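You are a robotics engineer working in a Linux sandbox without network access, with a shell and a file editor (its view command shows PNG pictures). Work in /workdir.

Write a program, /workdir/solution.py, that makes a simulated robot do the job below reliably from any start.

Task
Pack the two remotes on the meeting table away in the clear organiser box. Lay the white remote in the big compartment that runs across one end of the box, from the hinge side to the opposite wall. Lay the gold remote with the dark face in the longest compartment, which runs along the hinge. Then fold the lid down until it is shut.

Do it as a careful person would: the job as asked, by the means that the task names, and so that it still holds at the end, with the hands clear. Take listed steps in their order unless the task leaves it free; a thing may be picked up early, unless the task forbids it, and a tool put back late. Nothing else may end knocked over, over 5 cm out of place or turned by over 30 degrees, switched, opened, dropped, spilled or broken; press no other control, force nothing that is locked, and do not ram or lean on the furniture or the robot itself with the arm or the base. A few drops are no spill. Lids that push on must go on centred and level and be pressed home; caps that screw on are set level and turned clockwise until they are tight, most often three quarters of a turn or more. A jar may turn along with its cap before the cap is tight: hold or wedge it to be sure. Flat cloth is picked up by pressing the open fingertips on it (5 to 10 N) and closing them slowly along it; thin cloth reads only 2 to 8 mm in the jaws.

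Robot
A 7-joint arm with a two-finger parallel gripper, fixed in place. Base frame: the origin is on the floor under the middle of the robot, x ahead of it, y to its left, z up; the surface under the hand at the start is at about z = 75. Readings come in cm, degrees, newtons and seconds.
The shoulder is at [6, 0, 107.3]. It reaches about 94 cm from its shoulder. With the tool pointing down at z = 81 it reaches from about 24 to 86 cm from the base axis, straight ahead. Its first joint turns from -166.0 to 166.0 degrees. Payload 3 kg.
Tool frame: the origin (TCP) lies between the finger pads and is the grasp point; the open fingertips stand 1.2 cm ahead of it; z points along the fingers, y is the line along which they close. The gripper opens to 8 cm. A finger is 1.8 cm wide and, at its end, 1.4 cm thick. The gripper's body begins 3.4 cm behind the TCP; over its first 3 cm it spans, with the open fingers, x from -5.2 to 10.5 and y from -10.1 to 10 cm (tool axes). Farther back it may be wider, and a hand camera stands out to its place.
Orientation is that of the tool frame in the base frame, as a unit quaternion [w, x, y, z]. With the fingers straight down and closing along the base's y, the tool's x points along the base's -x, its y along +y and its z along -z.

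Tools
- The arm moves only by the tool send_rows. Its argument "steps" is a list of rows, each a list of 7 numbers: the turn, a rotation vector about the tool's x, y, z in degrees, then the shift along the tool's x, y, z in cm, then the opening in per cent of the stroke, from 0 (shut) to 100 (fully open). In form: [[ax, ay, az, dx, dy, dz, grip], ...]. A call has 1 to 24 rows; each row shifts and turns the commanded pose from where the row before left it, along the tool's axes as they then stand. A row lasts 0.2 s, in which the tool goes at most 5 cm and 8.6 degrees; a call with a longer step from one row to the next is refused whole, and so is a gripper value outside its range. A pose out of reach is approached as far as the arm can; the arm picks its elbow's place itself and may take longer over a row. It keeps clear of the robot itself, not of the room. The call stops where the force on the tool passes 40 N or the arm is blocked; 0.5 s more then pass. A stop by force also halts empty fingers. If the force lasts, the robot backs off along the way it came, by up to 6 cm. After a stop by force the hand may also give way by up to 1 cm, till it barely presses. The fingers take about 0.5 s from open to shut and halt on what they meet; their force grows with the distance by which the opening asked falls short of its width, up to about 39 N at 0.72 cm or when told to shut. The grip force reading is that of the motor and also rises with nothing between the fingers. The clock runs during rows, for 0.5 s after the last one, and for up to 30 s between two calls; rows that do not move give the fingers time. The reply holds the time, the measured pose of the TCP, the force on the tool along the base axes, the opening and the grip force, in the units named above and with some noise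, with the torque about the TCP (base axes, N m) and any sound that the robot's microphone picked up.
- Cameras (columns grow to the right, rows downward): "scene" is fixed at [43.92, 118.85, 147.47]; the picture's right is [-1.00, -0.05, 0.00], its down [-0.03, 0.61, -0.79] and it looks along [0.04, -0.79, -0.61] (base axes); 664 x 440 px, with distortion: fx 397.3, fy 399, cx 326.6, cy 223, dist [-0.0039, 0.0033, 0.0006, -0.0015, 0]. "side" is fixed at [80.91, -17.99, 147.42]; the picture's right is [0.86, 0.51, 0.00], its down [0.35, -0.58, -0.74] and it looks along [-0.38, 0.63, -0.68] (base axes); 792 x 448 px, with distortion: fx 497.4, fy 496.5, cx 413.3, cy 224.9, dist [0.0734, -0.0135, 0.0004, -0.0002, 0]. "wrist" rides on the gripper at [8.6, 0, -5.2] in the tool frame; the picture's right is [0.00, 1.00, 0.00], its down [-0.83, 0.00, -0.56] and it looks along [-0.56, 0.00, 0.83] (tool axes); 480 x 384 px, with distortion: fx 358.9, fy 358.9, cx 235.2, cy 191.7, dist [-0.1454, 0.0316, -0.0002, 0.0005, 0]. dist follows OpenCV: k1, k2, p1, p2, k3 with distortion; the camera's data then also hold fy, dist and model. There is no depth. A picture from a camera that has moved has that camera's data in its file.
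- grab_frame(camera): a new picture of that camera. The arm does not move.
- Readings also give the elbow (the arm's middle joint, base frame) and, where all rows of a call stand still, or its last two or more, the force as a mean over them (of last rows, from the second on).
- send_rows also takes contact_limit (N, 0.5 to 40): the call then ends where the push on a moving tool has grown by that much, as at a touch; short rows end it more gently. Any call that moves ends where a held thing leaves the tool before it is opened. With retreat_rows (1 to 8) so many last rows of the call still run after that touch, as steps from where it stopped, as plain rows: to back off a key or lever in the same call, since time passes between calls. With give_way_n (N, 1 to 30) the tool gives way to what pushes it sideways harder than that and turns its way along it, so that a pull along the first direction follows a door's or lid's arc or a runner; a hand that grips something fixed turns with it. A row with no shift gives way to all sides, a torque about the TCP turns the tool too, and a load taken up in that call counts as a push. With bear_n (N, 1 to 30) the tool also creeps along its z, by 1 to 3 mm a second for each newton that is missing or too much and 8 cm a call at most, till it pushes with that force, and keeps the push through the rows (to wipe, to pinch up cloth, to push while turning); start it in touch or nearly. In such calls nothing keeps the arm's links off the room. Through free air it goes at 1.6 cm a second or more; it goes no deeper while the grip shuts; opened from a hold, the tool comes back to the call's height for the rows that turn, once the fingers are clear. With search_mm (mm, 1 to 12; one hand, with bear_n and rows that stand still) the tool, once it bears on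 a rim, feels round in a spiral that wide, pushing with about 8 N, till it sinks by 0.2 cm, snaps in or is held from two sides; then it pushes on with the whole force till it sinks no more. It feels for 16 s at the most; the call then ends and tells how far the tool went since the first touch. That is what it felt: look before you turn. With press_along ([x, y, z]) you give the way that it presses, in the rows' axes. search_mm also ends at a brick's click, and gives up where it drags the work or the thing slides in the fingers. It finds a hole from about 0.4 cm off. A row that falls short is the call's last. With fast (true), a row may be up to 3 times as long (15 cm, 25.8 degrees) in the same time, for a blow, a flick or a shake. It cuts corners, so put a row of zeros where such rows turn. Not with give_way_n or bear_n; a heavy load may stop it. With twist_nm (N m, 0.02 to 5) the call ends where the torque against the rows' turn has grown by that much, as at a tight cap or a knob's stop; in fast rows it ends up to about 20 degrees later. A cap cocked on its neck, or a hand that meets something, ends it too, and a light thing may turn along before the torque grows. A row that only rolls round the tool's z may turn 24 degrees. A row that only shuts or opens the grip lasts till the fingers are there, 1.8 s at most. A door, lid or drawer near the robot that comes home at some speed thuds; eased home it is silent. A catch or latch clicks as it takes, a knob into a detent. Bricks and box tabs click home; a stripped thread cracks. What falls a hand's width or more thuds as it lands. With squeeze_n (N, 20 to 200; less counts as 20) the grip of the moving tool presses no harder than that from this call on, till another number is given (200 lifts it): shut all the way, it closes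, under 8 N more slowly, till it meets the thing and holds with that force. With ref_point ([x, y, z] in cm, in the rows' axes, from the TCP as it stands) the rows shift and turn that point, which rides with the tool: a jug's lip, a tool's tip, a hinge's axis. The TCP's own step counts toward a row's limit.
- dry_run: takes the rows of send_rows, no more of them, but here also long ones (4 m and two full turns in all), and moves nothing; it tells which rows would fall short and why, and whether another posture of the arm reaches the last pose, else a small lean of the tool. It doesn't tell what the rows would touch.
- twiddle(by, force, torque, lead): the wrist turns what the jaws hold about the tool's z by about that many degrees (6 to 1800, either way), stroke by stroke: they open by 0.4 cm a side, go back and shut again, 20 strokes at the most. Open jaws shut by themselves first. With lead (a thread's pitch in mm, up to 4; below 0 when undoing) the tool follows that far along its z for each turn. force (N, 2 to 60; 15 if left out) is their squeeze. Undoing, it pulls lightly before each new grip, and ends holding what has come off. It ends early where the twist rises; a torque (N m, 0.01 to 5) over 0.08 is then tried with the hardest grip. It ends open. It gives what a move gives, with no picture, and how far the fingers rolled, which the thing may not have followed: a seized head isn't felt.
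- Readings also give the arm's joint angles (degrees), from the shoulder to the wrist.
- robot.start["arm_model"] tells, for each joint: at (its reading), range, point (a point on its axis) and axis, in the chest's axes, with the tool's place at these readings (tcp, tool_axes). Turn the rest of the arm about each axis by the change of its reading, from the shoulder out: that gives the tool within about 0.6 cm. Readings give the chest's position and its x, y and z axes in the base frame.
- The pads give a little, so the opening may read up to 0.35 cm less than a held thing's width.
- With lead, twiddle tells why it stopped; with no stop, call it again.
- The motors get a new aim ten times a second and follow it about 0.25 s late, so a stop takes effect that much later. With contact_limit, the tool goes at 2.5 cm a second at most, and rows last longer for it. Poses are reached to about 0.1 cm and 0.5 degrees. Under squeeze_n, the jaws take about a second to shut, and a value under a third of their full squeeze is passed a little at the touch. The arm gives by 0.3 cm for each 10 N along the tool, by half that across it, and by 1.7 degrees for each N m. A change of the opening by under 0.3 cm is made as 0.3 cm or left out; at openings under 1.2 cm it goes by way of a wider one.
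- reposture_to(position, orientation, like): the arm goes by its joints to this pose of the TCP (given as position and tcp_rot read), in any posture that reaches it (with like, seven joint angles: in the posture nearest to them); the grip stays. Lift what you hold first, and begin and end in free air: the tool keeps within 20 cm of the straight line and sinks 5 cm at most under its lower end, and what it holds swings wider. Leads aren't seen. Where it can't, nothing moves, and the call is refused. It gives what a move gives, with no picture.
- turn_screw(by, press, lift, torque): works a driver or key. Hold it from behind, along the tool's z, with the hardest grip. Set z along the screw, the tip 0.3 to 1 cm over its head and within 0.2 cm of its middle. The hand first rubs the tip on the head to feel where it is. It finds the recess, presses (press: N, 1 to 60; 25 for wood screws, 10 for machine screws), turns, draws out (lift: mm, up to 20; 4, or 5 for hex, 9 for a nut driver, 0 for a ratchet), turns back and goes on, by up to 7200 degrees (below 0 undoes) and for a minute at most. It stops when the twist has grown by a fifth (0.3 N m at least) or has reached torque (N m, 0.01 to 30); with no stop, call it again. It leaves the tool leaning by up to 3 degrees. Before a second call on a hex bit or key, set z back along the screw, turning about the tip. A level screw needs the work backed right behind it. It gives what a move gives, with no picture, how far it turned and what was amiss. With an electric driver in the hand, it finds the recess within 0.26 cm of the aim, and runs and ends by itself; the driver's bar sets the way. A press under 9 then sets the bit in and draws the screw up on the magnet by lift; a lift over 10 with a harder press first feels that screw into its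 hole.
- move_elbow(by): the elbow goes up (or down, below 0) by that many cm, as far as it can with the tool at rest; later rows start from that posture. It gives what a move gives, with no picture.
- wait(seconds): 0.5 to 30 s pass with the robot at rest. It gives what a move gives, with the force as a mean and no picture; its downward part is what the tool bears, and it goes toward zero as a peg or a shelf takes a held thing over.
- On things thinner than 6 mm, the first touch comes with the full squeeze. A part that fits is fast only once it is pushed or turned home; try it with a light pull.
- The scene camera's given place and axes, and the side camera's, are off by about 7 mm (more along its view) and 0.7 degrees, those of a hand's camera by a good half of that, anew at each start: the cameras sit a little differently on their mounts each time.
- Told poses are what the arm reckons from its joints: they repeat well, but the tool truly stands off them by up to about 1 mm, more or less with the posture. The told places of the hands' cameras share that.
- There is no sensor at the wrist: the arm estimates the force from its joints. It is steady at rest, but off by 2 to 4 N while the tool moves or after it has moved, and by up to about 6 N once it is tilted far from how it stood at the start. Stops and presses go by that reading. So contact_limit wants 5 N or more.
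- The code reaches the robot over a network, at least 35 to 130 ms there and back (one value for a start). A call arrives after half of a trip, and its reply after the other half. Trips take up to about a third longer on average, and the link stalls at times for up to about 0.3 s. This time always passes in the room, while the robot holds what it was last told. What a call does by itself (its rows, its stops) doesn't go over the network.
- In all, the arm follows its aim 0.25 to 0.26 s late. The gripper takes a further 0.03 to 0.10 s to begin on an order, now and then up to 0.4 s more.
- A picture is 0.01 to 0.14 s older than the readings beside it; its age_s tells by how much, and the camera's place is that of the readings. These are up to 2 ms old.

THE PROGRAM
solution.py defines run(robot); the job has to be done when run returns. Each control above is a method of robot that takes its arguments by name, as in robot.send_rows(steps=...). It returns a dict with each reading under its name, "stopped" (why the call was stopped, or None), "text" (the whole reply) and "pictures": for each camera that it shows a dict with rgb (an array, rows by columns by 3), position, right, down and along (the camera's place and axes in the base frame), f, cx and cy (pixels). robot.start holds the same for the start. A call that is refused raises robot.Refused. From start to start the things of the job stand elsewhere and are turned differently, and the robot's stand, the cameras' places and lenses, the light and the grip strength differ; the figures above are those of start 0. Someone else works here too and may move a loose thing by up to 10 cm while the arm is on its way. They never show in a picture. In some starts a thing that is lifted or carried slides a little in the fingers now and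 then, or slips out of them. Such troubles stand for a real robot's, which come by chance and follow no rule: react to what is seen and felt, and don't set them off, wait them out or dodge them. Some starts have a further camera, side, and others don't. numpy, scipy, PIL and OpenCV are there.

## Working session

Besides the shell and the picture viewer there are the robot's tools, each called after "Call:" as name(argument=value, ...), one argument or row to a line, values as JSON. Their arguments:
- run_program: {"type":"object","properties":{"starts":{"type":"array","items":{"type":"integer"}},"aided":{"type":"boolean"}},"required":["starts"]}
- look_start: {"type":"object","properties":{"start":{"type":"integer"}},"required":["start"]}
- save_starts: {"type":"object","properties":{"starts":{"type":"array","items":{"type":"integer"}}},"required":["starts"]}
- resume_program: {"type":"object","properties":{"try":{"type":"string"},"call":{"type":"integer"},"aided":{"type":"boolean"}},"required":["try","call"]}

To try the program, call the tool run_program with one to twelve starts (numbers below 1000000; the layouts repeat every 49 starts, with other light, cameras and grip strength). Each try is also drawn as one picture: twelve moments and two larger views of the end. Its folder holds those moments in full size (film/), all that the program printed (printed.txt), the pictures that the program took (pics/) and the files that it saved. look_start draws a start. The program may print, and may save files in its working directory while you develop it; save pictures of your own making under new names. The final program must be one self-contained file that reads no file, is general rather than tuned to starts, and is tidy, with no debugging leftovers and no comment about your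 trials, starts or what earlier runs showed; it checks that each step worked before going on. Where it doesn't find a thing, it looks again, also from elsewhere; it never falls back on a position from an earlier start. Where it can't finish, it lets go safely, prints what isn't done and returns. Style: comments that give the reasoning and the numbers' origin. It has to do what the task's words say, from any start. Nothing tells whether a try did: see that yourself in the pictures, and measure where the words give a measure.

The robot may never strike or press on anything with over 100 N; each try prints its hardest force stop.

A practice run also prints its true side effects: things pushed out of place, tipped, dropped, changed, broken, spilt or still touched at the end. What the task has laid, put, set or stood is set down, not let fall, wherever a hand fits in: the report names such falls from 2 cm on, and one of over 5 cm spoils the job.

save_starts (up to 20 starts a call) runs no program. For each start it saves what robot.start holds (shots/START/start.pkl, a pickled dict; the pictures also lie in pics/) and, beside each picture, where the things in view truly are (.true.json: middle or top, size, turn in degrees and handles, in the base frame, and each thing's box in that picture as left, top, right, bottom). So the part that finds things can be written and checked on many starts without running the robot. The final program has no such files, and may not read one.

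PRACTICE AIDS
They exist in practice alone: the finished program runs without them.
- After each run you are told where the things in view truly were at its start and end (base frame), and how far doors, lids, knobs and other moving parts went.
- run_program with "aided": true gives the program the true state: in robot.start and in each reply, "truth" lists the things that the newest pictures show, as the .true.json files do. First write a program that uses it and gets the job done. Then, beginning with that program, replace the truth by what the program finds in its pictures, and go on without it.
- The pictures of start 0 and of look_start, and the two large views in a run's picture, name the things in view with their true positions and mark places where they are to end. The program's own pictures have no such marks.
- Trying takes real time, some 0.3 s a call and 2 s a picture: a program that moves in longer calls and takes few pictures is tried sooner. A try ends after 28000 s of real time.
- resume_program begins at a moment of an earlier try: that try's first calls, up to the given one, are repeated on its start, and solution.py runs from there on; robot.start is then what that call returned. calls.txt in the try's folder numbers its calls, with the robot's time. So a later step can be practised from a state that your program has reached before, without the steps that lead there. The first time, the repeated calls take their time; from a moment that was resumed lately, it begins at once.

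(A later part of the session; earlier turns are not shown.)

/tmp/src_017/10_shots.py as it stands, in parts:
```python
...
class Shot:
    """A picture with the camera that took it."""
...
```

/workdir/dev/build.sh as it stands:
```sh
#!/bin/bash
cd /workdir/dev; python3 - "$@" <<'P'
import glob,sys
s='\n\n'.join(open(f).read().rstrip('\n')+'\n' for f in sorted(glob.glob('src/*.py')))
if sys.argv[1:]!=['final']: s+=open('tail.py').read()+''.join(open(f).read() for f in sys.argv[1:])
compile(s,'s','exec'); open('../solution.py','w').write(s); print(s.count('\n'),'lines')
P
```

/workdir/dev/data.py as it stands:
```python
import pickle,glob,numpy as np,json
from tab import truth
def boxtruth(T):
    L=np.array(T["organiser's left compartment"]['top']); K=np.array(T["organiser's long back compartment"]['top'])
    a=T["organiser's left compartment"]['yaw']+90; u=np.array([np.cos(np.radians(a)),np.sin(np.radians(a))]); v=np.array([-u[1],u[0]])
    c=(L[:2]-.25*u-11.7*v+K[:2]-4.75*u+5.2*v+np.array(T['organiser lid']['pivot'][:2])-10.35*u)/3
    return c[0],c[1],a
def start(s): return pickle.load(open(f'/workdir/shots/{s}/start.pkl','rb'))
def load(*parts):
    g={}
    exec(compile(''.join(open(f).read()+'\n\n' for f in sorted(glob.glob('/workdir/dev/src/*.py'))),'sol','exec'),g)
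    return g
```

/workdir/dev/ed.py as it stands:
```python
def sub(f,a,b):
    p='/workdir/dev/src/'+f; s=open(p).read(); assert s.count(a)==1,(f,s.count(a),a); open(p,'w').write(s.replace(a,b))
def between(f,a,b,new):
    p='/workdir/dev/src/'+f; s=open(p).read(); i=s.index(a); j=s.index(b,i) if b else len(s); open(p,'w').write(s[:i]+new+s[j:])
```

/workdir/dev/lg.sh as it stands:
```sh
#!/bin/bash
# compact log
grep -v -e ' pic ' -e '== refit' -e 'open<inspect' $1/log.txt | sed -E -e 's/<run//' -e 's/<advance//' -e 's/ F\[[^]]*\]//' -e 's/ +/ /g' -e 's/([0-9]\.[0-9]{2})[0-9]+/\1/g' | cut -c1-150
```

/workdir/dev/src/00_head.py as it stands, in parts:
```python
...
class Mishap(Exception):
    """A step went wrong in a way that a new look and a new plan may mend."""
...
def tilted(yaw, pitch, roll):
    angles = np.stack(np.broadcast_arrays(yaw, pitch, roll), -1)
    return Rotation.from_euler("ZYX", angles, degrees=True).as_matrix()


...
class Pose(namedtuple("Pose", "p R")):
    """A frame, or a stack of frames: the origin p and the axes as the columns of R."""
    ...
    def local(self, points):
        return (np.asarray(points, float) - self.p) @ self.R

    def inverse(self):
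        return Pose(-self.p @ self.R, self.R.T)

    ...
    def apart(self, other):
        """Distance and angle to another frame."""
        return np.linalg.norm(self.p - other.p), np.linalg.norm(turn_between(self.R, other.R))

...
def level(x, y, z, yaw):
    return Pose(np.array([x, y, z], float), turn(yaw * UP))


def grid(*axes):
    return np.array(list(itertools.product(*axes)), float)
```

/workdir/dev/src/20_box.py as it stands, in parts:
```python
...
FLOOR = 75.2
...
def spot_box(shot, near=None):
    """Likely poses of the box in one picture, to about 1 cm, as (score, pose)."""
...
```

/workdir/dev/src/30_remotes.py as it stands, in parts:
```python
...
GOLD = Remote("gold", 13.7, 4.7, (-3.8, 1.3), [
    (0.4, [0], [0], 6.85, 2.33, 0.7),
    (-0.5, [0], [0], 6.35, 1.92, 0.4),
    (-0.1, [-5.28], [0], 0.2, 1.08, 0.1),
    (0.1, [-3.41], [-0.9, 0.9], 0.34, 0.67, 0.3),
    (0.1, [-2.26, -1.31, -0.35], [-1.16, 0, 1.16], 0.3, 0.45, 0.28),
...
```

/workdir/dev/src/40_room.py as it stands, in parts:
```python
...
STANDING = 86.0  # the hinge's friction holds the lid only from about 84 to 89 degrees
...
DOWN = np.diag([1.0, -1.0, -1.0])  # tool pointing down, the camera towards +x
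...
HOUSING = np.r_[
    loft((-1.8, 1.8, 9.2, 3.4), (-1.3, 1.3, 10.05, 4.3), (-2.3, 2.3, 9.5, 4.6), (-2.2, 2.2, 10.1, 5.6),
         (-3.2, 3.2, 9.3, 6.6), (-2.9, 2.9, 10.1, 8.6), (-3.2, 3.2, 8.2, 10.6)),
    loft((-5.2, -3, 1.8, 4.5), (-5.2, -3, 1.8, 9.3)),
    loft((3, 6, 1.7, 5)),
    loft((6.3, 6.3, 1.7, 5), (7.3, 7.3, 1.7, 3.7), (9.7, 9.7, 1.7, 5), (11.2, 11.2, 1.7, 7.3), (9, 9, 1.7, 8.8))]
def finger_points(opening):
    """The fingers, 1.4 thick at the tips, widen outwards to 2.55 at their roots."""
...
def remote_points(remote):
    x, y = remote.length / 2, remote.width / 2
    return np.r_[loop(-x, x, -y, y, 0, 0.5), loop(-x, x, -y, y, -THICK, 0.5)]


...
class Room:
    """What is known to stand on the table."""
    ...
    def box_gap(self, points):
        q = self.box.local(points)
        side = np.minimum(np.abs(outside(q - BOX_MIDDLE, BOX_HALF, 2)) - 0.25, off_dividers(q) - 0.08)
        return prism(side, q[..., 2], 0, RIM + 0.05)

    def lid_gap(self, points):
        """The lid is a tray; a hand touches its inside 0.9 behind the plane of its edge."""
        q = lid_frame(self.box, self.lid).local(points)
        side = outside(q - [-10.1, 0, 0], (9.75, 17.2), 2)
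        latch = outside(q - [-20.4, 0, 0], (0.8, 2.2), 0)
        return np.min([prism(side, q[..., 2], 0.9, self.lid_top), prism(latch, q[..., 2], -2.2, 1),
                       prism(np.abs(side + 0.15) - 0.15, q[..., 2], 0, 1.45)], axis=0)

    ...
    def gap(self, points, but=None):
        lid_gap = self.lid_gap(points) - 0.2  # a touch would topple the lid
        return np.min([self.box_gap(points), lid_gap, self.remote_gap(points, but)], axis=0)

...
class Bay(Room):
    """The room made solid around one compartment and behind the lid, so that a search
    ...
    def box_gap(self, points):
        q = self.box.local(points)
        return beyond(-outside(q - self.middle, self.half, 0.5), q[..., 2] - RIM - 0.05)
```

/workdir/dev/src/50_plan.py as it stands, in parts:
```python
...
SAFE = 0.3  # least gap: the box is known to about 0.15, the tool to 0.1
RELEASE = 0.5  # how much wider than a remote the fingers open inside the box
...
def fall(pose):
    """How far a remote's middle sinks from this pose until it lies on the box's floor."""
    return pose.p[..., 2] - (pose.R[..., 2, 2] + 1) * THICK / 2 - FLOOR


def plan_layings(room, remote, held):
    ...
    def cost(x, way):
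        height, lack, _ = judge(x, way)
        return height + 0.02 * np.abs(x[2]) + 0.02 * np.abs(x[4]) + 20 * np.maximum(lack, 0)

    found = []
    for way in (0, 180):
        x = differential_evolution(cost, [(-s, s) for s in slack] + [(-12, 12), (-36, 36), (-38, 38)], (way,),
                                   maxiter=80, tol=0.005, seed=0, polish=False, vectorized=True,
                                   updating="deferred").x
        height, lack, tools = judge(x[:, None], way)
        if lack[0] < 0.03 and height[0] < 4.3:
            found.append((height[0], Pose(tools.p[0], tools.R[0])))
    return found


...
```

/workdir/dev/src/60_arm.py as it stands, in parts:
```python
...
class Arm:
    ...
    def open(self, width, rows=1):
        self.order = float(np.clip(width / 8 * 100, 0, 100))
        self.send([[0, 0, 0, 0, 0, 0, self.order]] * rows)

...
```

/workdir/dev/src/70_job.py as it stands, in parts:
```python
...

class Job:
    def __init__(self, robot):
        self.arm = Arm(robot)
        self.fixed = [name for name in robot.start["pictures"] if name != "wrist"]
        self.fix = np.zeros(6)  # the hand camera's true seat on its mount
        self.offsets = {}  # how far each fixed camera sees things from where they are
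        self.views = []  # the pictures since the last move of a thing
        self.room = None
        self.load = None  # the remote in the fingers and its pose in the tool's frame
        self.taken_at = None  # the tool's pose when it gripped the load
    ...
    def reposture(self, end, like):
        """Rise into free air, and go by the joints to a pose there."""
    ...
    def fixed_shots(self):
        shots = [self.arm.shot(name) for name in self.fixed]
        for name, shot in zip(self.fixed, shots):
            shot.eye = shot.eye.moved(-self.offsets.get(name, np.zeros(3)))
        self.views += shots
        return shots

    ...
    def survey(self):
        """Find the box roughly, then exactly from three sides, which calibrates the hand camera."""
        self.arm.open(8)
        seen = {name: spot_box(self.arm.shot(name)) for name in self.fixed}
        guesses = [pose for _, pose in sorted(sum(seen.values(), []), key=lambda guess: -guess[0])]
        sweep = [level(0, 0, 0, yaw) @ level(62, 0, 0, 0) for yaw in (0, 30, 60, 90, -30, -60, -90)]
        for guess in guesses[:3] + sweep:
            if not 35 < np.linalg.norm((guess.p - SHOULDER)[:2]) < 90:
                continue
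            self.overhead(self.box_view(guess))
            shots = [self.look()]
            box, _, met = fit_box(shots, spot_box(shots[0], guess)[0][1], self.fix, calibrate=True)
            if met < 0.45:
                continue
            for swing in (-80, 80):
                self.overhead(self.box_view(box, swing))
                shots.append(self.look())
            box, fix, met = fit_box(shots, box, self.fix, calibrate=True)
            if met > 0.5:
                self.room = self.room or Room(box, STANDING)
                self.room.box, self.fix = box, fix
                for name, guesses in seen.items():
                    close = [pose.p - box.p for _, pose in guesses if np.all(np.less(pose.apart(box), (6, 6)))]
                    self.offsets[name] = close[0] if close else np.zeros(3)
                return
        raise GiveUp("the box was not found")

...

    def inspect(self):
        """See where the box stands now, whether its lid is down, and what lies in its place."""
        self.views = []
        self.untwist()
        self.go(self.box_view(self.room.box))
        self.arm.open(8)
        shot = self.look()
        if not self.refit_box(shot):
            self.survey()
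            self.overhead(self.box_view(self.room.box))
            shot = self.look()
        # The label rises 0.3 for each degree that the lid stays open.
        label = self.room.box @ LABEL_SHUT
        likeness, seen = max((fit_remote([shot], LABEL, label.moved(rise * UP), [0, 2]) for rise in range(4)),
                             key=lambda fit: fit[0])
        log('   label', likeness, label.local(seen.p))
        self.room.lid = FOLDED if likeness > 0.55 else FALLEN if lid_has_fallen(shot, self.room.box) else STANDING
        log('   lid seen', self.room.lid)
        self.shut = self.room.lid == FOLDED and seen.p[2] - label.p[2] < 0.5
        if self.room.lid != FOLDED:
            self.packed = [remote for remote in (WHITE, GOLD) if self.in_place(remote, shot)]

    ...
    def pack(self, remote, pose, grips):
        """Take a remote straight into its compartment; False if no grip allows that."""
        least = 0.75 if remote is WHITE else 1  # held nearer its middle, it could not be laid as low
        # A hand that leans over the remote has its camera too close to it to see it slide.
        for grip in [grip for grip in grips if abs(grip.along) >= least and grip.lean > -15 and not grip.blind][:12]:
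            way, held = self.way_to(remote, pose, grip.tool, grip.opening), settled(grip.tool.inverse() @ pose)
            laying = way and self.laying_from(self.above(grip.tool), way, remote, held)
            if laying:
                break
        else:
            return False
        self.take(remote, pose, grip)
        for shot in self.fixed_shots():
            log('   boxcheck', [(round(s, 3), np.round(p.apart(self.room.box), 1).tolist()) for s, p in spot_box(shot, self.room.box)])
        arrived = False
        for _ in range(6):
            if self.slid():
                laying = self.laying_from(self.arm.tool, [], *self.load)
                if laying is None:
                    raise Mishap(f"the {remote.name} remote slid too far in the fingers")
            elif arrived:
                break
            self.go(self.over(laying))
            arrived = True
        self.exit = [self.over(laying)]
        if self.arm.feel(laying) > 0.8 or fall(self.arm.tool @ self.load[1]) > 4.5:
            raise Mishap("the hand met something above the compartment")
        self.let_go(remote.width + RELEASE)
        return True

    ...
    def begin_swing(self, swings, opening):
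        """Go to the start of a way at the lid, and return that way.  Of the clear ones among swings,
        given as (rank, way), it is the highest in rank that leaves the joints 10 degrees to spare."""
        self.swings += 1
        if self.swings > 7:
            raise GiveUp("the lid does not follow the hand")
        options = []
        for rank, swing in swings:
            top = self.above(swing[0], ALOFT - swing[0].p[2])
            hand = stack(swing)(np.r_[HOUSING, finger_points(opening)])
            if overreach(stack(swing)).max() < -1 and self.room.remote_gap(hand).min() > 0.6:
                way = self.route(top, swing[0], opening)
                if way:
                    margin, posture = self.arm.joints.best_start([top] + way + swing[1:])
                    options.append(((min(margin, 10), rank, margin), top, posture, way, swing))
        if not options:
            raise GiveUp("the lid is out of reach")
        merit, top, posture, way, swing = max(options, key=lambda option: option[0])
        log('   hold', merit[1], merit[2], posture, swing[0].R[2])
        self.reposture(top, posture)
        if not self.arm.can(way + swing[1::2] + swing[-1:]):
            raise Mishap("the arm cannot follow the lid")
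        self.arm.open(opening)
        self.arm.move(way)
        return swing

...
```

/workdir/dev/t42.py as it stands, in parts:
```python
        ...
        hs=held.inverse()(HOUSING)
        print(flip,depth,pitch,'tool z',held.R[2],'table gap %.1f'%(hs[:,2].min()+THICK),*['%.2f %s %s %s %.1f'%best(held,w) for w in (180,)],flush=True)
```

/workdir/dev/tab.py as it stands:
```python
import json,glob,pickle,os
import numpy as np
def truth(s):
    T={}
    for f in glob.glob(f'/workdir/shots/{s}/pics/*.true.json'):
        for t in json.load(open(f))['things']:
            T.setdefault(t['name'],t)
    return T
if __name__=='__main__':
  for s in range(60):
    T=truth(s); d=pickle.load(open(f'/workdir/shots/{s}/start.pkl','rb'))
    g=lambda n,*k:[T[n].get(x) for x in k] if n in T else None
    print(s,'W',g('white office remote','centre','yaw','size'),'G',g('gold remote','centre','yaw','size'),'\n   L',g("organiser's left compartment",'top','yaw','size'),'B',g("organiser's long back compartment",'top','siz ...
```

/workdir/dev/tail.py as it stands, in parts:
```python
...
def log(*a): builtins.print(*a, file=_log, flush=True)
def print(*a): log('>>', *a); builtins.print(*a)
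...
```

```bash
cd /workdir/dev; export OMP_NUM_THREADS=1 OPENBLAS_NUM_THREADS=1
python3 sm.py 043 | cut -c1-260; grep -h boxcheck ../runs/043*/log.txt | cut -c1-110 | head -70
cat > t44.py <<'E'
from data import *
import sys
g=load(); globals().update(g)
np.set_printoptions(precision=2,suppress=True,linewidth=200)
box=level(58,26,0,0); room=Room(box,STANDING); remote=GOLD
bay,body=Bay(room,remote),remote_points(remote)
def held_of(along,pitch,depth,flip):
    R=tilted(0,pitch,0)@tilted(flip,0,0)@DOWN
    tips=(grid([-0.9,0.9],[-remote.width/2,remote.width/2],[1.2])@R.T)[...,2]
    p=np.array([along*(remote.length/2-1.25)-0.6*R[0,2],0,-depth-tips.min()])
    return Pose(p,R).inverse()
def best(held,way,vr,YAW=25):
    def judge(x):
        u,v,yaw,slope,roll=x
        R=tilted(90+way+yaw,slope,roll)
        z=FLOOR+0.1-(body@np.swapaxes(R,1,2))[...,2].min(axis=1)
        laid=room.box@Pose(bay.middle+np.c_[u,v,z],R)
        tools=laid@held.inverse()
        H=tools(HOUSING); F=tools(finger_points(remote.width+RELEASE))
        gaps=np.array([room.box_gap(H).min(axis=1),bay.box_gap(F).min(axis=1),bay.lid_gap(H).min(axis=1)-0.2,bay.lid_gap(F).min(axis=1)-0.2,bay.gap(laid(body)).min(axis=1)-0.3])
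        return fall(laid),SAFE-gaps.min(axis=0),tools,gaps
    def cost(x):
        h,l,*_=judge(x); return h+20*np.maximum(l,0)
    r=differential_evolution(cost,[(-3,3),vr,(-YAW,YAW),(-35,0),(-45,45)],maxiter=120,tol=0.003,seed=0,polish=False,vectorized=True,updating='deferred')
    _,_,t,gaps=judge(r.x[:,None])
    return r.fun,r.x,box.local(t.p[0]),gaps[:,0],t(HOUSING)[...,2].min()
for pitch in (0,20,35):
  held=held_of(1,pitch,1.6,180)
  for w in (0,180):
    for vr in ((-5,-2),(-2,2),(2,5)):
        print(pitch,w,'%.2f %s %s %s %.1f'%best(held,w,vr),flush=True)
E
timeout 500 python3 t44.py
```

```text
043_start100 h1.4 grip h4.0 grip free hold54 m37 untw
     lid 86.0 box [58.4 31. ] 0  ->  lid -0.0 box [58.5 31. ] 0 | [ 0.4 11.9 76.1] -179 0 | [ 4. -4.5 76.1] 83 0
043_start101 slide touch@28:slide<adv h1.5 grip h4.0 grip hold54 m43 thud@101:swing_lid<fold untw
     lid 86.0 box [58.4 36. ] 0  ->  lid -0.0 box [58.4 36. ] 0 | [ 0.6 11.6 76.1] -180 0 | [ 4. -4.3 76.1] 84 0
043_start102 h1.6 grip [31:Mishap: stopped in row 4: the held thing left the tool; the commanded po] h1.6 grip [59:Mishap: stopped in row 5: the held thing left the tool; the commanded po] h1.6 grip free h4.0 grip [113:Mishap: stopped in row 5: the held thing 
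     lid 86.0 box [58.4 31. ] 0  ->  lid -0.0 box [58.5 31. ] 0 | [ 0.7 11.7 76.1] 179 0 | [ 4.2 -3.7 76.1] 83 0
043_start103 h1.6 grip free h4.0 grip hold54 m42 untw
     lid 86.0 box [63.4 31. ] 0  ->  lid -0.0 box [63.5 31. ] 0 | [ 0. 11.6 76.1] 0 0 | [ 4.1 -3.4 76.1] -95 0
043_start104 h1.6 grip untw free h4.0 grip free hold54 m25 untw
     lid 86.0 box [53.4 26. ] 0  ->  lid -0.0 box [53.5 26. ] 0 | [-0.3 11.6 76.1] 0 0 | [ 3.4 -4.7 76.1] -84 0
043_start105 h1.4 grip untw h4.0 grip untw hold54 m38 untw
     lid 86.0 box [53.4 36. ] 0  ->  lid -0.0 box [53.5 36. ] 0 | [ 0.4 11.7 76.1] -179 0 | [ 4. -4. 76.1] -96 0
043_start106 h1.4 grip h4.0 grip free hold54 m31 untw
     lid 86.0 box [53.4 31. ] 0  ->  lid -0.0 box [53.4 31. ] 0 | [ 0.4 11.5 76.1] 0 0 | [ 3.8 -4.5 76.1] 83 0
043_start107 h1.6 grip untw h4.0 grip hold48 m15 untw
     lid 86.0 box [54.8 35. ] 45  ->  lid -0.0 box [54.8 35. ] 45 | [ 0.3 11.6 76.1] 0 0 | [ 4.3 -3.9 76.1] -97 0
043_start108 h1.6 grip [31:Mishap: stopped in row 5: the held thing left the tool; the commanded po] h1.6 grip h1.5 free h4.0 grip [96:Mishap: stopped in row 16: the held thing left the tool; the commanded p] free h4.0 grip hold54 m37 untw
     lid 86.0 box [58.4 31. ] 0  ->  lid -0.0 box [58.5 31. ] 0 | [ 0.5 11.7 76.1] -180 0 | [ 3.9 -3.9 76.1] 86 0
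043_start109 h1.4 grip [30:Mishap: stopped in row 4: the held thing left the tool; the commanded po] h1.4 grip [56:Mishap: stopped in row 22: the held thing left the tool; the commanded p] free flip grip touch@84:set_down< h1.6 grip [109:Mishap: stopped in row
     lid 86.0 box [68.9 20.8] 45  ->  lid -0.0 box [68.9 20.9] 45 | [ 0.2 11.7 76.1] -180 0 | [ 5.7 -4.5 76.1] -98 0
043_start110 h1.6 grip free h4.0 grip h4.0 untw hold42 m8 untw
     lid 86.0 box [47.7 42. ] 45  ->  lid -0.0 box [47.7 42.1] 45 | [ 0.1 11.8 76.1] 0 0 | [ 3.7 -7.4 76.1] -94 0
043_start111 h1.6 grip untw free h4.0 grip hold54 m31 untw
     lid 86.0 box [58.4 26. ] 0  ->  lid -0.0 box [58.5 26. ] 0 | [ 0.3 11.4 76.1] 179 0 | [ 4.3 -4. 76.1] -100 0
   boxcheck [(0.846, [0.0, 0.0]), (0.582, [8.4, 0.0]), (0.548, [4.2, 0.0])]
   boxcheck [(1.09, [0.0, 0.0]), (0.657, [6.9, 0.0]), (0.641, [4.2, 2.0])]
   boxcheck [(1.183, [0.0, 0.0]), (0.709, [4.8, 0.0]), (0.598, [4.2, 0.0])]
   boxcheck [(1.119, [0.0, 2.0]), (0.654, [4.2, 2.0]), (0.65, [6.9, 0.0])]
   boxcheck [(1.087, [0.3, 0.0]), (0.566, [8.1, 0.0]), (0.558, [7.5, 0.0])]
   boxcheck [(0.949, [0.0, 0.0]), (0.512, [4.2, 0.0]), (0.502, [8.4, 0.0])]
   boxcheck [(1.248, [0.3, 0.0]), (0.728, [4.8, 0.0]), (0.623, [8.1, 0.0])]
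   boxcheck [(1.013, [0.0, 0.0]), (0.724, [5.1, 0.0]), (0.633, [10.8, 0.0])]
   boxcheck [(0.711, [0.0, 0.0]), (0.493, [31.8, 0.0]), (0.433, [4.2, 0.0])]
   boxcheck [(1.143, [0.0, 0.0]), (0.651, [4.2, 0.0]), (0.588, [4.8, 0.0])]
   boxcheck [(0.432, [18.3, 2.0]), (0.431, [17.2, 0.0]), (0.414, [31.8, 0.0])]
   boxcheck [(1.169, [0.0, 0.0]), (0.655, [4.2, 0.0]), (0.622, [6.6, 0.0])]
   boxcheck [(0.994, [0.0, 0.0]), (0.675, [4.2, 0.0]), (0.645, [6.0, 0.0])]
   boxcheck [(1.165, [0.0, 0.0]), (0.656, [4.2, 0.0]), (0.646, [4.2, 0.0])]
   boxcheck [(1.209, [0.0, 0.0]), (0.668, [6.9, 0.0]), (0.587, [4.2, 0.0])]
   boxcheck [(0.896, [0.0, 0.0]), (0.499, [4.2, 0.0]), (0.491, [6.6, 0.0])]
   boxcheck [(1.253, [0.0, 0.0]), (0.735, [5.4, 0.0]), (0.7, [10.5, 0.0])]
   boxcheck [(0.736, [0.0, 0.0]), (0.526, [4.2, 0.0]), (0.469, [6.6, 0.0])]
   boxcheck [(0.594, [3.0, 0.0]), (0.465, [9.3, 0.0]), (0.442, [10.2, 22.0])]
   boxcheck [(1.238, [0.0, 0.0]), (0.642, [4.2, 0.0]), (0.626, [10.2, 0.0])]
   boxcheck [(0.64, [16.6, 28.0]), (0.627, [9.6, 28.0]), (0.609, [6.8, 28.0])]
   boxcheck [(1.226, [0.0, 0.0]), (0.723, [4.2, 0.0]), (0.669, [6.6, 0.0])]
   boxcheck [(0.614, [3.9, 2.0]), (0.53, [8.9, 2.0]), (0.494, [15.5, 0.0])]
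   boxcheck [(0.951, [3.6, 0.0]), (0.854, [0.6, 0.0]), (0.757, [9.0, 0.0])]
   boxcheck [(0.946, [0.0, 0.0]), (0.634, [4.2, 0.0]), (0.597, [6.9, 0.0])]
   boxcheck [(0.89, [3.6, 0.0]), (0.816, [0.6, 0.0]), (0.597, [9.3, 0.0])]
   boxcheck [(1.196, [0.0, 2.0]), (0.685, [5.1, 0.0]), (0.656, [10.5, 2.0])]
   boxcheck [(1.003, [0.0, 0.0]), (0.516, [6.0, 0.0]), (0.482, [4.2, 0.0])]
   boxcheck [(1.185, [0.0, 2.0]), (0.706, [5.1, 0.0]), (0.654, [10.2, 2.0])]
   boxcheck [(1.15, [0.0, 0.0]), (0.704, [4.2, 0.0]), (0.562, [5.1, 0.0])]
   boxcheck [(1.065, [0.3, 0.0]), (0.549, [6.6, 0.0]), (0.53, [9.3, 0.0])]
   boxcheck [(0.502, [19.5, 30.0]), (0.456, [15.5, 30.0]), (0.429, [7.4, 0.0])]
   boxcheck [(1.167, [0.3, 0.0]), (0.634, [5.1, 0.0]), (0.627, [5.3, 0.0])]
   boxcheck [(1.0, [0.0, 0.0]), (0.7, [5.1, 0.0]), (0.62, [10.2, 0.0])]
   boxcheck [(0.457, [23.8, 14.0]), (0.442, [26.2, 6.0]), (0.42, [17.4, 14.0])]
   boxcheck [(0.617, [6.7, 24.0]), (0.602, [9.5, 22.0]), (0.577, [3.6, 0.0])]
   boxcheck [(0.84, [0.0, 0.0]), (0.688, [6.3, 0.0]), (0.636, [10.8, 0.0])]
   boxcheck [(0.495, [8.3, 2.0]), (0.477, [13.0, 36.0]), (0.456, [12.6, 38.0])]
   boxcheck [(0.494, [6.6, 0.0]), (0.483, [1.8, 0.0]), (0.473, [11.0, 0.0])]
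   boxcheck [(0.637, [3.6, 0.0]), (0.548, [9.3, 0.0]), (0.546, [10.9, 0.0])]
   boxcheck [(1.228, [0.3, 2.0]), (0.668, [3.8, 0.0]), (0.66, [5.1, 0.0])]
   boxcheck [(0.943, [0.0, 0.0]), (0.7, [4.7, 0.0]), (0.561, [10.2, 0.0])]
   boxcheck [(1.183, [0.3, 2.0]), (0.657, [5.1, 0.0]), (0.64, [3.8, 2.0])]
   boxcheck [(0.504, [18.7, 28.0]), (0.473, [20.7, 28.0]), (0.443, [17.5, 28.0])]
   boxcheck [(1.188, [0.3, 2.0]), (0.686, [6.8, 0.0]), (0.657, [10.2, 2.0])]
   boxcheck [(0.769, [0.0, 0.0]), (0.52, [4.7, 0.0]), (0.454, [8.1, 0.0])]
   boxcheck [(1.183, [0.3, 2.0]), (0.704, [7.2, 2.0]), (0.625, [3.8, 0.0])]
   boxcheck [(0.621, [0.0, 0.0]), (0.477, [22.9, 32.0]), (0.464, [4.7, 0.0])]
   boxcheck [(0.961, [0.0, 0.0]), (0.538, [6.2, 0.0]), (0.523, [4.2, 2.0])]
   boxcheck [(0.945, [0.0, 0.0]), (0.607, [8.3, 0.0]), (0.591, [4.0, 0.0])]
   boxcheck [(0.827, [0.0, 0.0]), (0.571, [4.5, 0.0]), (0.497, [4.0, 0.0])]
   boxcheck [(0.85, [0.0, 0.0]), (0.556, [6.4, 0.0]), (0.51, [8.3, 0.0])]
   boxcheck [(1.156, [0.0, 0.0]), (0.65, [6.9, 0.0]), (0.628, [10.5, 0.0])]
   boxcheck [(0.542, [0.6, 0.0]), (0.502, [20.4, 2.0]), (0.465, [17.8, 0.0])]
   boxcheck [(1.076, [0.0, 0.0]), (0.692, [6.0, 0.0]), (0.67, [10.2, 0.0])]
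   boxcheck [(0.786, [0.0, 0.0]), (0.64, [5.1, 0.0]), (0.587, [4.3, 2.0])]
0 0 3.80 [ -1.51  -2.25  -6.94 -23.91 -31.58] [ 4.01 -2.16 82.56] [0.32 0.3  0.31 2.73 0.3 ] 80.1
0 0 3.65 [ -0.72  -0.24 -17.26 -20.28 -40.51] [ 5.8  -0.3  82.05] [0.3  0.3  0.34 1.27 0.32] 78.2
0 0 3.76 [ -1.24   2.31 -10.37 -22.82 -34.3 ] [ 4.62  2.38 82.42] [0.44 0.3  0.3  2.2  0.31] 79.5
0 180 3.78 [ -1.38  -2.45   8.66 -23.31  32.93] [  4.31 -12.73  82.48] [0.73 0.3  0.3  2.46 0.3 ] 79.8
0 180 3.63 [ -0.76   0.79  16.84 -20.25  39.86] [ 5.72 -9.37 82.03] [0.42 0.3  0.3  1.33 0.3 ] 78.3
0 180 3.80 [ -1.51   3.7    6.84 -23.89  31.54] [ 4.   -6.6  82.56] [0.35 0.3  0.3  2.74 0.31] 80.1
20 0 3.71 [ -1.44  -3.53  -7.45 -21.96 -35.74] [ 4.04 -3.26 82.54] [0.34 0.33 0.31 2.72 0.41] 80.2
20 0 3.66 [ -1.27  -1.32 -10.94 -20.85 -38.48] [ 4.55 -1.07 82.37] [0.84 0.3  0.3  2.32 0.31] 79.6
20 0 3.74 [  0.13   2.93   9.96 -22.05 -36.65] [ 3.97  3.19 82.57] [0.92 0.3  0.3  2.81 0.36] 80.1
20 180 3.71 [ -1.6   -2.44   6.43 -22.35  34.08] [  3.78 -12.92  82.58] [0.3  0.3  0.3  2.93 0.31] 80.5
20 180 3.67 [ -1.38   0.54   9.34 -21.24  37.  ] [ 4.28 -9.93 82.42] [0.86 0.3  0.3  2.53 0.31] 79.9
20 180 3.66 [ -1.27   2.73  10.97 -20.84  38.49] [ 4.55 -7.72 82.36] [0.97 0.3  0.3  2.32 0.3 ] 79.6
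35 0 3.72 [ -1.57  -2.38  -7.83 -21.3  -39.16] [ 3.93 -1.97 82.56] [0.78 0.3  0.31 2.92 0.33] 79.7
35 0 3.72 [ -1.4   -1.95  -8.6  -21.   -40.78] [ 4.17 -1.54 82.52] [0.44 0.31 0.31 2.73 0.46] 79.4
35 0 3.85 [ -0.66   2.06  22.69 -27.21 -21.83] [ 1.99  1.89 83.33] [2.97 0.3  0.3  4.44 0.3 ] 83.3
35 180 3.85 [ -0.68  -2.49 -22.5  -27.21  21.88] [  1.99 -12.53  83.33] [2.97 0.3  0.3  4.44 0.3 ] 83.3
35 180 3.73 [  0.06  -0.91 -10.77 -21.8   37.14] [  3.76 -11.47  82.63] [1.35 0.3  0.31 2.94 0.35] 80.0
35 180 3.72 [ -1.49   3.66   9.3  -20.96  40.57] [ 4.16 -6.94 82.51] [0.97 0.3  0.3  2.75 0.3 ] 79.4
```

```bash
cd /workdir/dev; export OMP_NUM_THREADS=1 OPENBLAS_NUM_THREADS=1
grep -l "(0.951, \[3.6" ../runs/043*/log.txt
cat > t45.py <<'E'
from data import *
import sys,re,glob
g=load(); globals().update(g)
np.set_printoptions(precision=1,suppress=True,linewidth=200)
for d in sorted(glob.glob('/workdir/runs/04[23]_start*')):
    m=re.search(r'== survey box \[\s*([\d.-]+)\s+([\d.-]+)\s*\] ([\d.-]+)',open(d+'/log.txt').read())
    box=level(float(m[1]),float(m[2]),0,float(m[3])); out=[]
    for f in sorted(glob.glob(d+'/p00[23]_s*.pkl')):
        P=pickle.load(open(f,'rb'))
        out.append(f[-9:-4]+' '+' '.join('%.2f@%.1f'%(s,p.apart(box)[0]) for s,p in spot_box(Shot(P),box)))
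    print(d[-12:],' | '.join(out),flush=True)
E
timeout 550 python3 t45.py
```

```text
../runs/043_start105/log.txt
/042_start16 scene 1.19@1.5 0.66@6.6 0.61@7.2 | _side 1.36@0.4 0.67@5.1 0.63@10.8
/042_start17 scene 0.94@0.7 0.74@4.5 0.63@9.3 | _side 1.02@0.6 0.60@6.1 0.60@3.6
/042_start19 scene 0.84@1.7 0.65@8.4 0.60@9.3 | _side 1.01@1.2 0.62@4.9 0.61@10.5
/042_start21 scene 0.72@1.8 0.66@6.0 0.57@10.8 | _side 0.74@0.7 0.53@9.0 0.51@13.8
/042_start24 scene 1.07@2.2 0.73@6.1 0.69@8.5 | _side 1.12@0.9 0.73@3.9 0.72@5.2
/042_start34 scene 0.79@1.1 0.53@3.6 0.50@6.6 | _side 0.96@0.8 0.57@11.5 0.57@5.7
/042_start36 scene 1.20@0.7 0.63@10.5 0.62@5.1 | _side 1.27@0.6 0.67@10.5 0.65@4.8
/042_start39 scene 0.83@0.7 0.53@11.1 0.51@6.9 | _side 0.81@1.5 0.65@5.7 0.53@4.9
/042_start41 scene 0.54@4.4 0.52@6.1 0.49@8.4 | _side 1.02@0.0 0.58@9.1 0.58@4.5
/042_start45 scene 0.85@2.1 0.71@8.7 0.58@12.2 | _side 0.99@0.9 0.51@4.3 0.50@8.4
/042_start46 scene 1.01@0.7 0.62@7.8 0.58@8.4 | _side 0.88@1.2 0.53@4.1 0.49@5.3
/042_start47 scene 1.19@0.7 0.62@4.7 0.62@10.0 | _side 1.11@0.9 0.60@11.3 0.59@4.9
043_start100 scene 1.23@1.5 0.62@5.5 0.62@3.5 | _side 1.09@0.7 0.68@6.3 0.62@4.8
043_start101 scene 1.28@0.7 0.63@10.2 0.63@4.5 | _side 1.05@0.7 0.59@3.6 0.57@12.3
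043_start102 scene 0.95@0.4 0.56@10.5 0.55@8.4 | _side 1.15@0.6 0.64@4.8 0.60@4.2
043_start103 scene 1.18@0.3 0.67@7.2 0.59@8.7 | _side 0.99@0.9 0.61@5.1 0.54@4.2
043_start104 scene 0.90@0.3 0.62@5.7 0.54@4.5 | _side 1.23@0.6 0.64@4.8 0.63@10.8
043_start105 scene 0.91@1.6 0.63@2.8 0.55@3.6 | _side 0.91@0.7 0.69@6.6 0.52@9.3
043_start106 scene 1.17@0.4 0.72@5.4 0.71@3.9 | _side 1.10@1.1 0.64@4.9 0.56@11.1
043_start107 scene 1.09@0.7 0.55@11.0 0.54@3.6 | _side 1.10@1.3 0.63@9.3 0.59@3.8
043_start108 scene 0.76@0.9 0.53@7.9 0.51@7.2 | _side 0.83@1.3 0.63@6.7 0.55@3.4
043_start109 scene 1.14@1.1 0.68@11.5 0.66@5.9 | _side 0.99@0.3 0.64@5.1 0.56@3.8
043_start110 scene 0.97@1.7 0.53@4.6 0.50@6.4 | _side 0.86@0.9 0.62@3.2 0.55@7.2
043_start111 scene 1.06@1.8 0.61@5.1 0.56@5.8 | _side 0.86@1.5 0.51@9.6 0.50@9.9
```

```bash
cd /workdir/dev; export OMP_NUM_THREADS=1 OPENBLAS_NUM_THREADS=1
python3 - <<'E'
from ed import *
sub('70_job.py','''        for shot in self.fixed_shots():
            log('   boxcheck', [(round(s, 3), np.round(p.apart(self.room.box), 1).tolist()) for s, p in spot_box(shot, self.room.box)])
        arrived = False
''','''        self.check_box()
        arrived = False
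''')
sub('70_job.py','''        seen = {name: spot_box(self.arm.shot(name)) for name in self.fixed}
        guesses = [pose for _, pose in sorted(sum(seen.values(), []), key=lambda guess: -guess[0])]
''','''        fixed = {name: self.arm.shot(name) for name in self.fixed}
        guesses = [pose for _, pose in sorted(sum(map(spot_box, fixed.values()), []), key=lambda guess: -guess[0])]
''')
sub('70_job.py','''                for name, guesses in seen.items():
                    close = [pose.p - box.p for _, pose in guesses if np.all(np.less(pose.apart(box), (6, 6)))]
''','''                for name, shot in fixed.items():
                    close = [pose.p - box.p for _, pose in spot_box(shot, box) if pose.apart(box)[0] < ASTRAY]
''')
sub('70_job.py','''class Job:
''','''ASTRAY = 2.5  # how far off a fixed camera's mounting errors can make it see a thing on the table


class Job:
''')
sub('70_job.py','''    def inspect(self):
''','''    def check_box(self):
        """Make sure that no fixed camera shows the box elsewhere, for when the hand camera cannot see it."""
        for shot in self.fixed_shots():
            scores, poses = zip(*spot_box(shot, self.room.box))
            log('   boxcheck', np.round(scores, 2), np.round([pose.apart(self.room.box)[0] for pose in poses], 1))
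            # A box that the arm hides scores less than 0.7.
            if scores[0] > 0.8 and min(pose.apart(self.room.box)[0] for pose in poses) > ASTRAY:
                raise Mishap("the box has been moved")

    def inspect(self):
''')
sub('70_job.py','''        self.reposture(top, posture)
''','''        self.reposture(top, posture)
        self.check_box()
''')
E
./build.sh; python3 sm.py 043 | grep -A0 -E "start10[29]" | cut -c1-1200 | sed 's/Mishap: stopped in row//g; s/the held thing left the tool; the commanded p[o]*/slip/g'; ./lg.sh ../runs/043_start109 | grep -E "^ lid|>>" | cut -c1-110 | head -70
```

```text
1676 lines
043_start102 h1.6 grip [31: 4: slip] h1.6 grip [59: 5: slip] h1.6 grip free h4.0 grip [113: 5: slip] free h4.0 grip h4.0 hold54 m37 untw
--
043_start109 h1.4 grip [30: 4: slip] h1.4 grip [56: 22: slip] free flip grip touch@84:set_down< h1.6 grip [109: 4: slip] h1.6 grip h4.0 grip [164: 4: slip] h4.0 grip [192: 7: slip] hold54 m40 untw
 lid 86.0 box [68.9 20.8] 45 | [19.1 37.9 75.9] 68 0 | [-15.1 17.1 75.9] -83 0
 lid seen 86.0
 lid 86.0 box [68.9 20.8] 45 | [19.2 37.9 75.9] 68 0 | [-15.1 17.1 75.9] -83 0
 lid 86.0 box [68.9 20.8] 45 | [19.1 37.8 75.9] 68 0 | [-15.1 17.1 75.9] -83 0
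>> Mishap: stopped in row 4: the held thing left the tool; the commanded pose is now the measured one
 lid seen 86.0
 lid 86.0 box [68.9 20.8] 45 | [19.2 37.9 82.5] 68 0 | [-15.1 17.1 75.9] -83 0
 lid 86.0 box [68.9 20.8] 45 | [-1.6 36.4 76. ] -16 180 | [-15.1 17.1 75.9] -83 0
>> Mishap: stopped in row 22: the held thing left the tool; the commanded pose is now the measured one
 lid seen 86.0
 lid 86.0 box [68.9 20.8] 45 | [-1.6 36.5 76.1] -15 180 | [-15.1 17.1 75.9] -83 0
 lid 86.0 box [68.9 20.8] 45 | [-1.6 36.4 82.6] -15 180 | [-15.1 17.1 75.9] -83 0
 lid 86.0 box [68.9 20.8] 45 | [-22.5 19.6 85.6] 111 113 | [-15.1 17.1 75.9] -83 0
 lid 86.0 box [68.9 20.8] 45 | [-20.2 30. 86.5] -179 84 | [-15.1 17.1 75.9] -83 0
 lid 86.0 box [68.9 20.8] 45 | [-20.1 30.1 82.6] -179 84 | [-15.1 17.1 75.9] -83 0
 lid 86.0 box [68.9 20.8] 45 | [-12.5 30. 80.3] -180 38 | [-15.1 17.1 75.9] -83 0
 lid 86.0 box [68.9 20.8] 45 | [-9.8 30.1 76.4] -180 4 | [-15.1 17.1 75.9] -83 0
 lid 86.0 box [68.9 20.8] 45 | [-9.8 30.1 75.9] -180 0 | [-15.1 17.1 75.9] -83 0
 lid seen 86.0
 lid 86.0 box [68.9 20.8] 45 | [-9.9 30.1 75.9] -179 0 | [-15.1 17.1 75.9] -83 0
>> Mishap: stopped in row 4: the held thing left the tool; the commanded pose is now the measured one
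 lid seen 86.0
 lid 86.0 box [68.9 20.8] 45 | [-9.8 30.2 75.9] -179 0 | [-15.1 17.1 75.9] -83 0
 lid 86.0 box [68.9 20.8] 45 | [-9.8 30.2 82.5] -179 0 | [-15.1 17.1 75.9] -83 0
 lid 86.0 box [68.9 20.8] 45 | [-0.6 11.5 84.3] -180 11 | [-15.1 17.1 75.9] -83 0
 lid 86.0 box [68.9 20.8] 45 | [ 0.1 11.7 77.7] -180 12 | [-15.1 17.1 75.9] -83 0
 lid 86.0 box [68.9 20.8] 45 | [ 0.3 11.7 76.1] -180 0 | [-15.1 17.1 75.9] -83 0
 lid seen 86.0
 lid 86.0 box [68.9 20.8] 45 | [ 0.3 11.7 76.1] -180 0 | [-15.2 17.1 75.9] -83 0
 lid 86.0 box [68.9 20.8] 45 | [ 0.3 11.7 76.1] -180 0 | [-15.2 17.1 82.4] -83 0
 lid 86.0 box [68.9 20.8] 45 | [ 0.3 11.7 76.1] -180 0 | [-13.7 14.3 75.9] -84 0
>> Mishap: stopped in row 4: the held thing left the tool; the commanded pose is now the measured one
 lid seen 86.0
 lid 86.0 box [68.9 20.8] 45 | [ 0.3 11.7 76.1] -180 0 | [-13.7 14.3 82.4] -84 0
 lid 86.0 box [68.9 20.8] 45 | [ 0.3 11.7 76.1] -180 0 | [ 3. -4.4 86.7] -107 39
 lid 86.0 box [68.9 20.8] 45 | [ 0.3 11.7 76.1] -180 0 | [ 5.6 -4.6 76.1] -98 0
>> Mishap: stopped in row 7: the held thing left the tool; the commanded pose is now the measured one
 lid seen 86.0
 lid 42.8 box [68.9 20.8] 45 | [ 0.3 11.7 76.1] -180 0 | [ 5.6 -4.6 76.1] -98 0
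 lid 5.1 box [68.9 20.9] 45 | [ 0.2 11.7 76.1] -180 0 | [ 5.7 -4.5 76.1] -98 0
 lid -0.0 box [68.9 20.9] 45 | [ 0.2 11.7 76.1] -180 0 | [ 5.7 -4.5 76.1] -98 0
 lid seen 0.0
```

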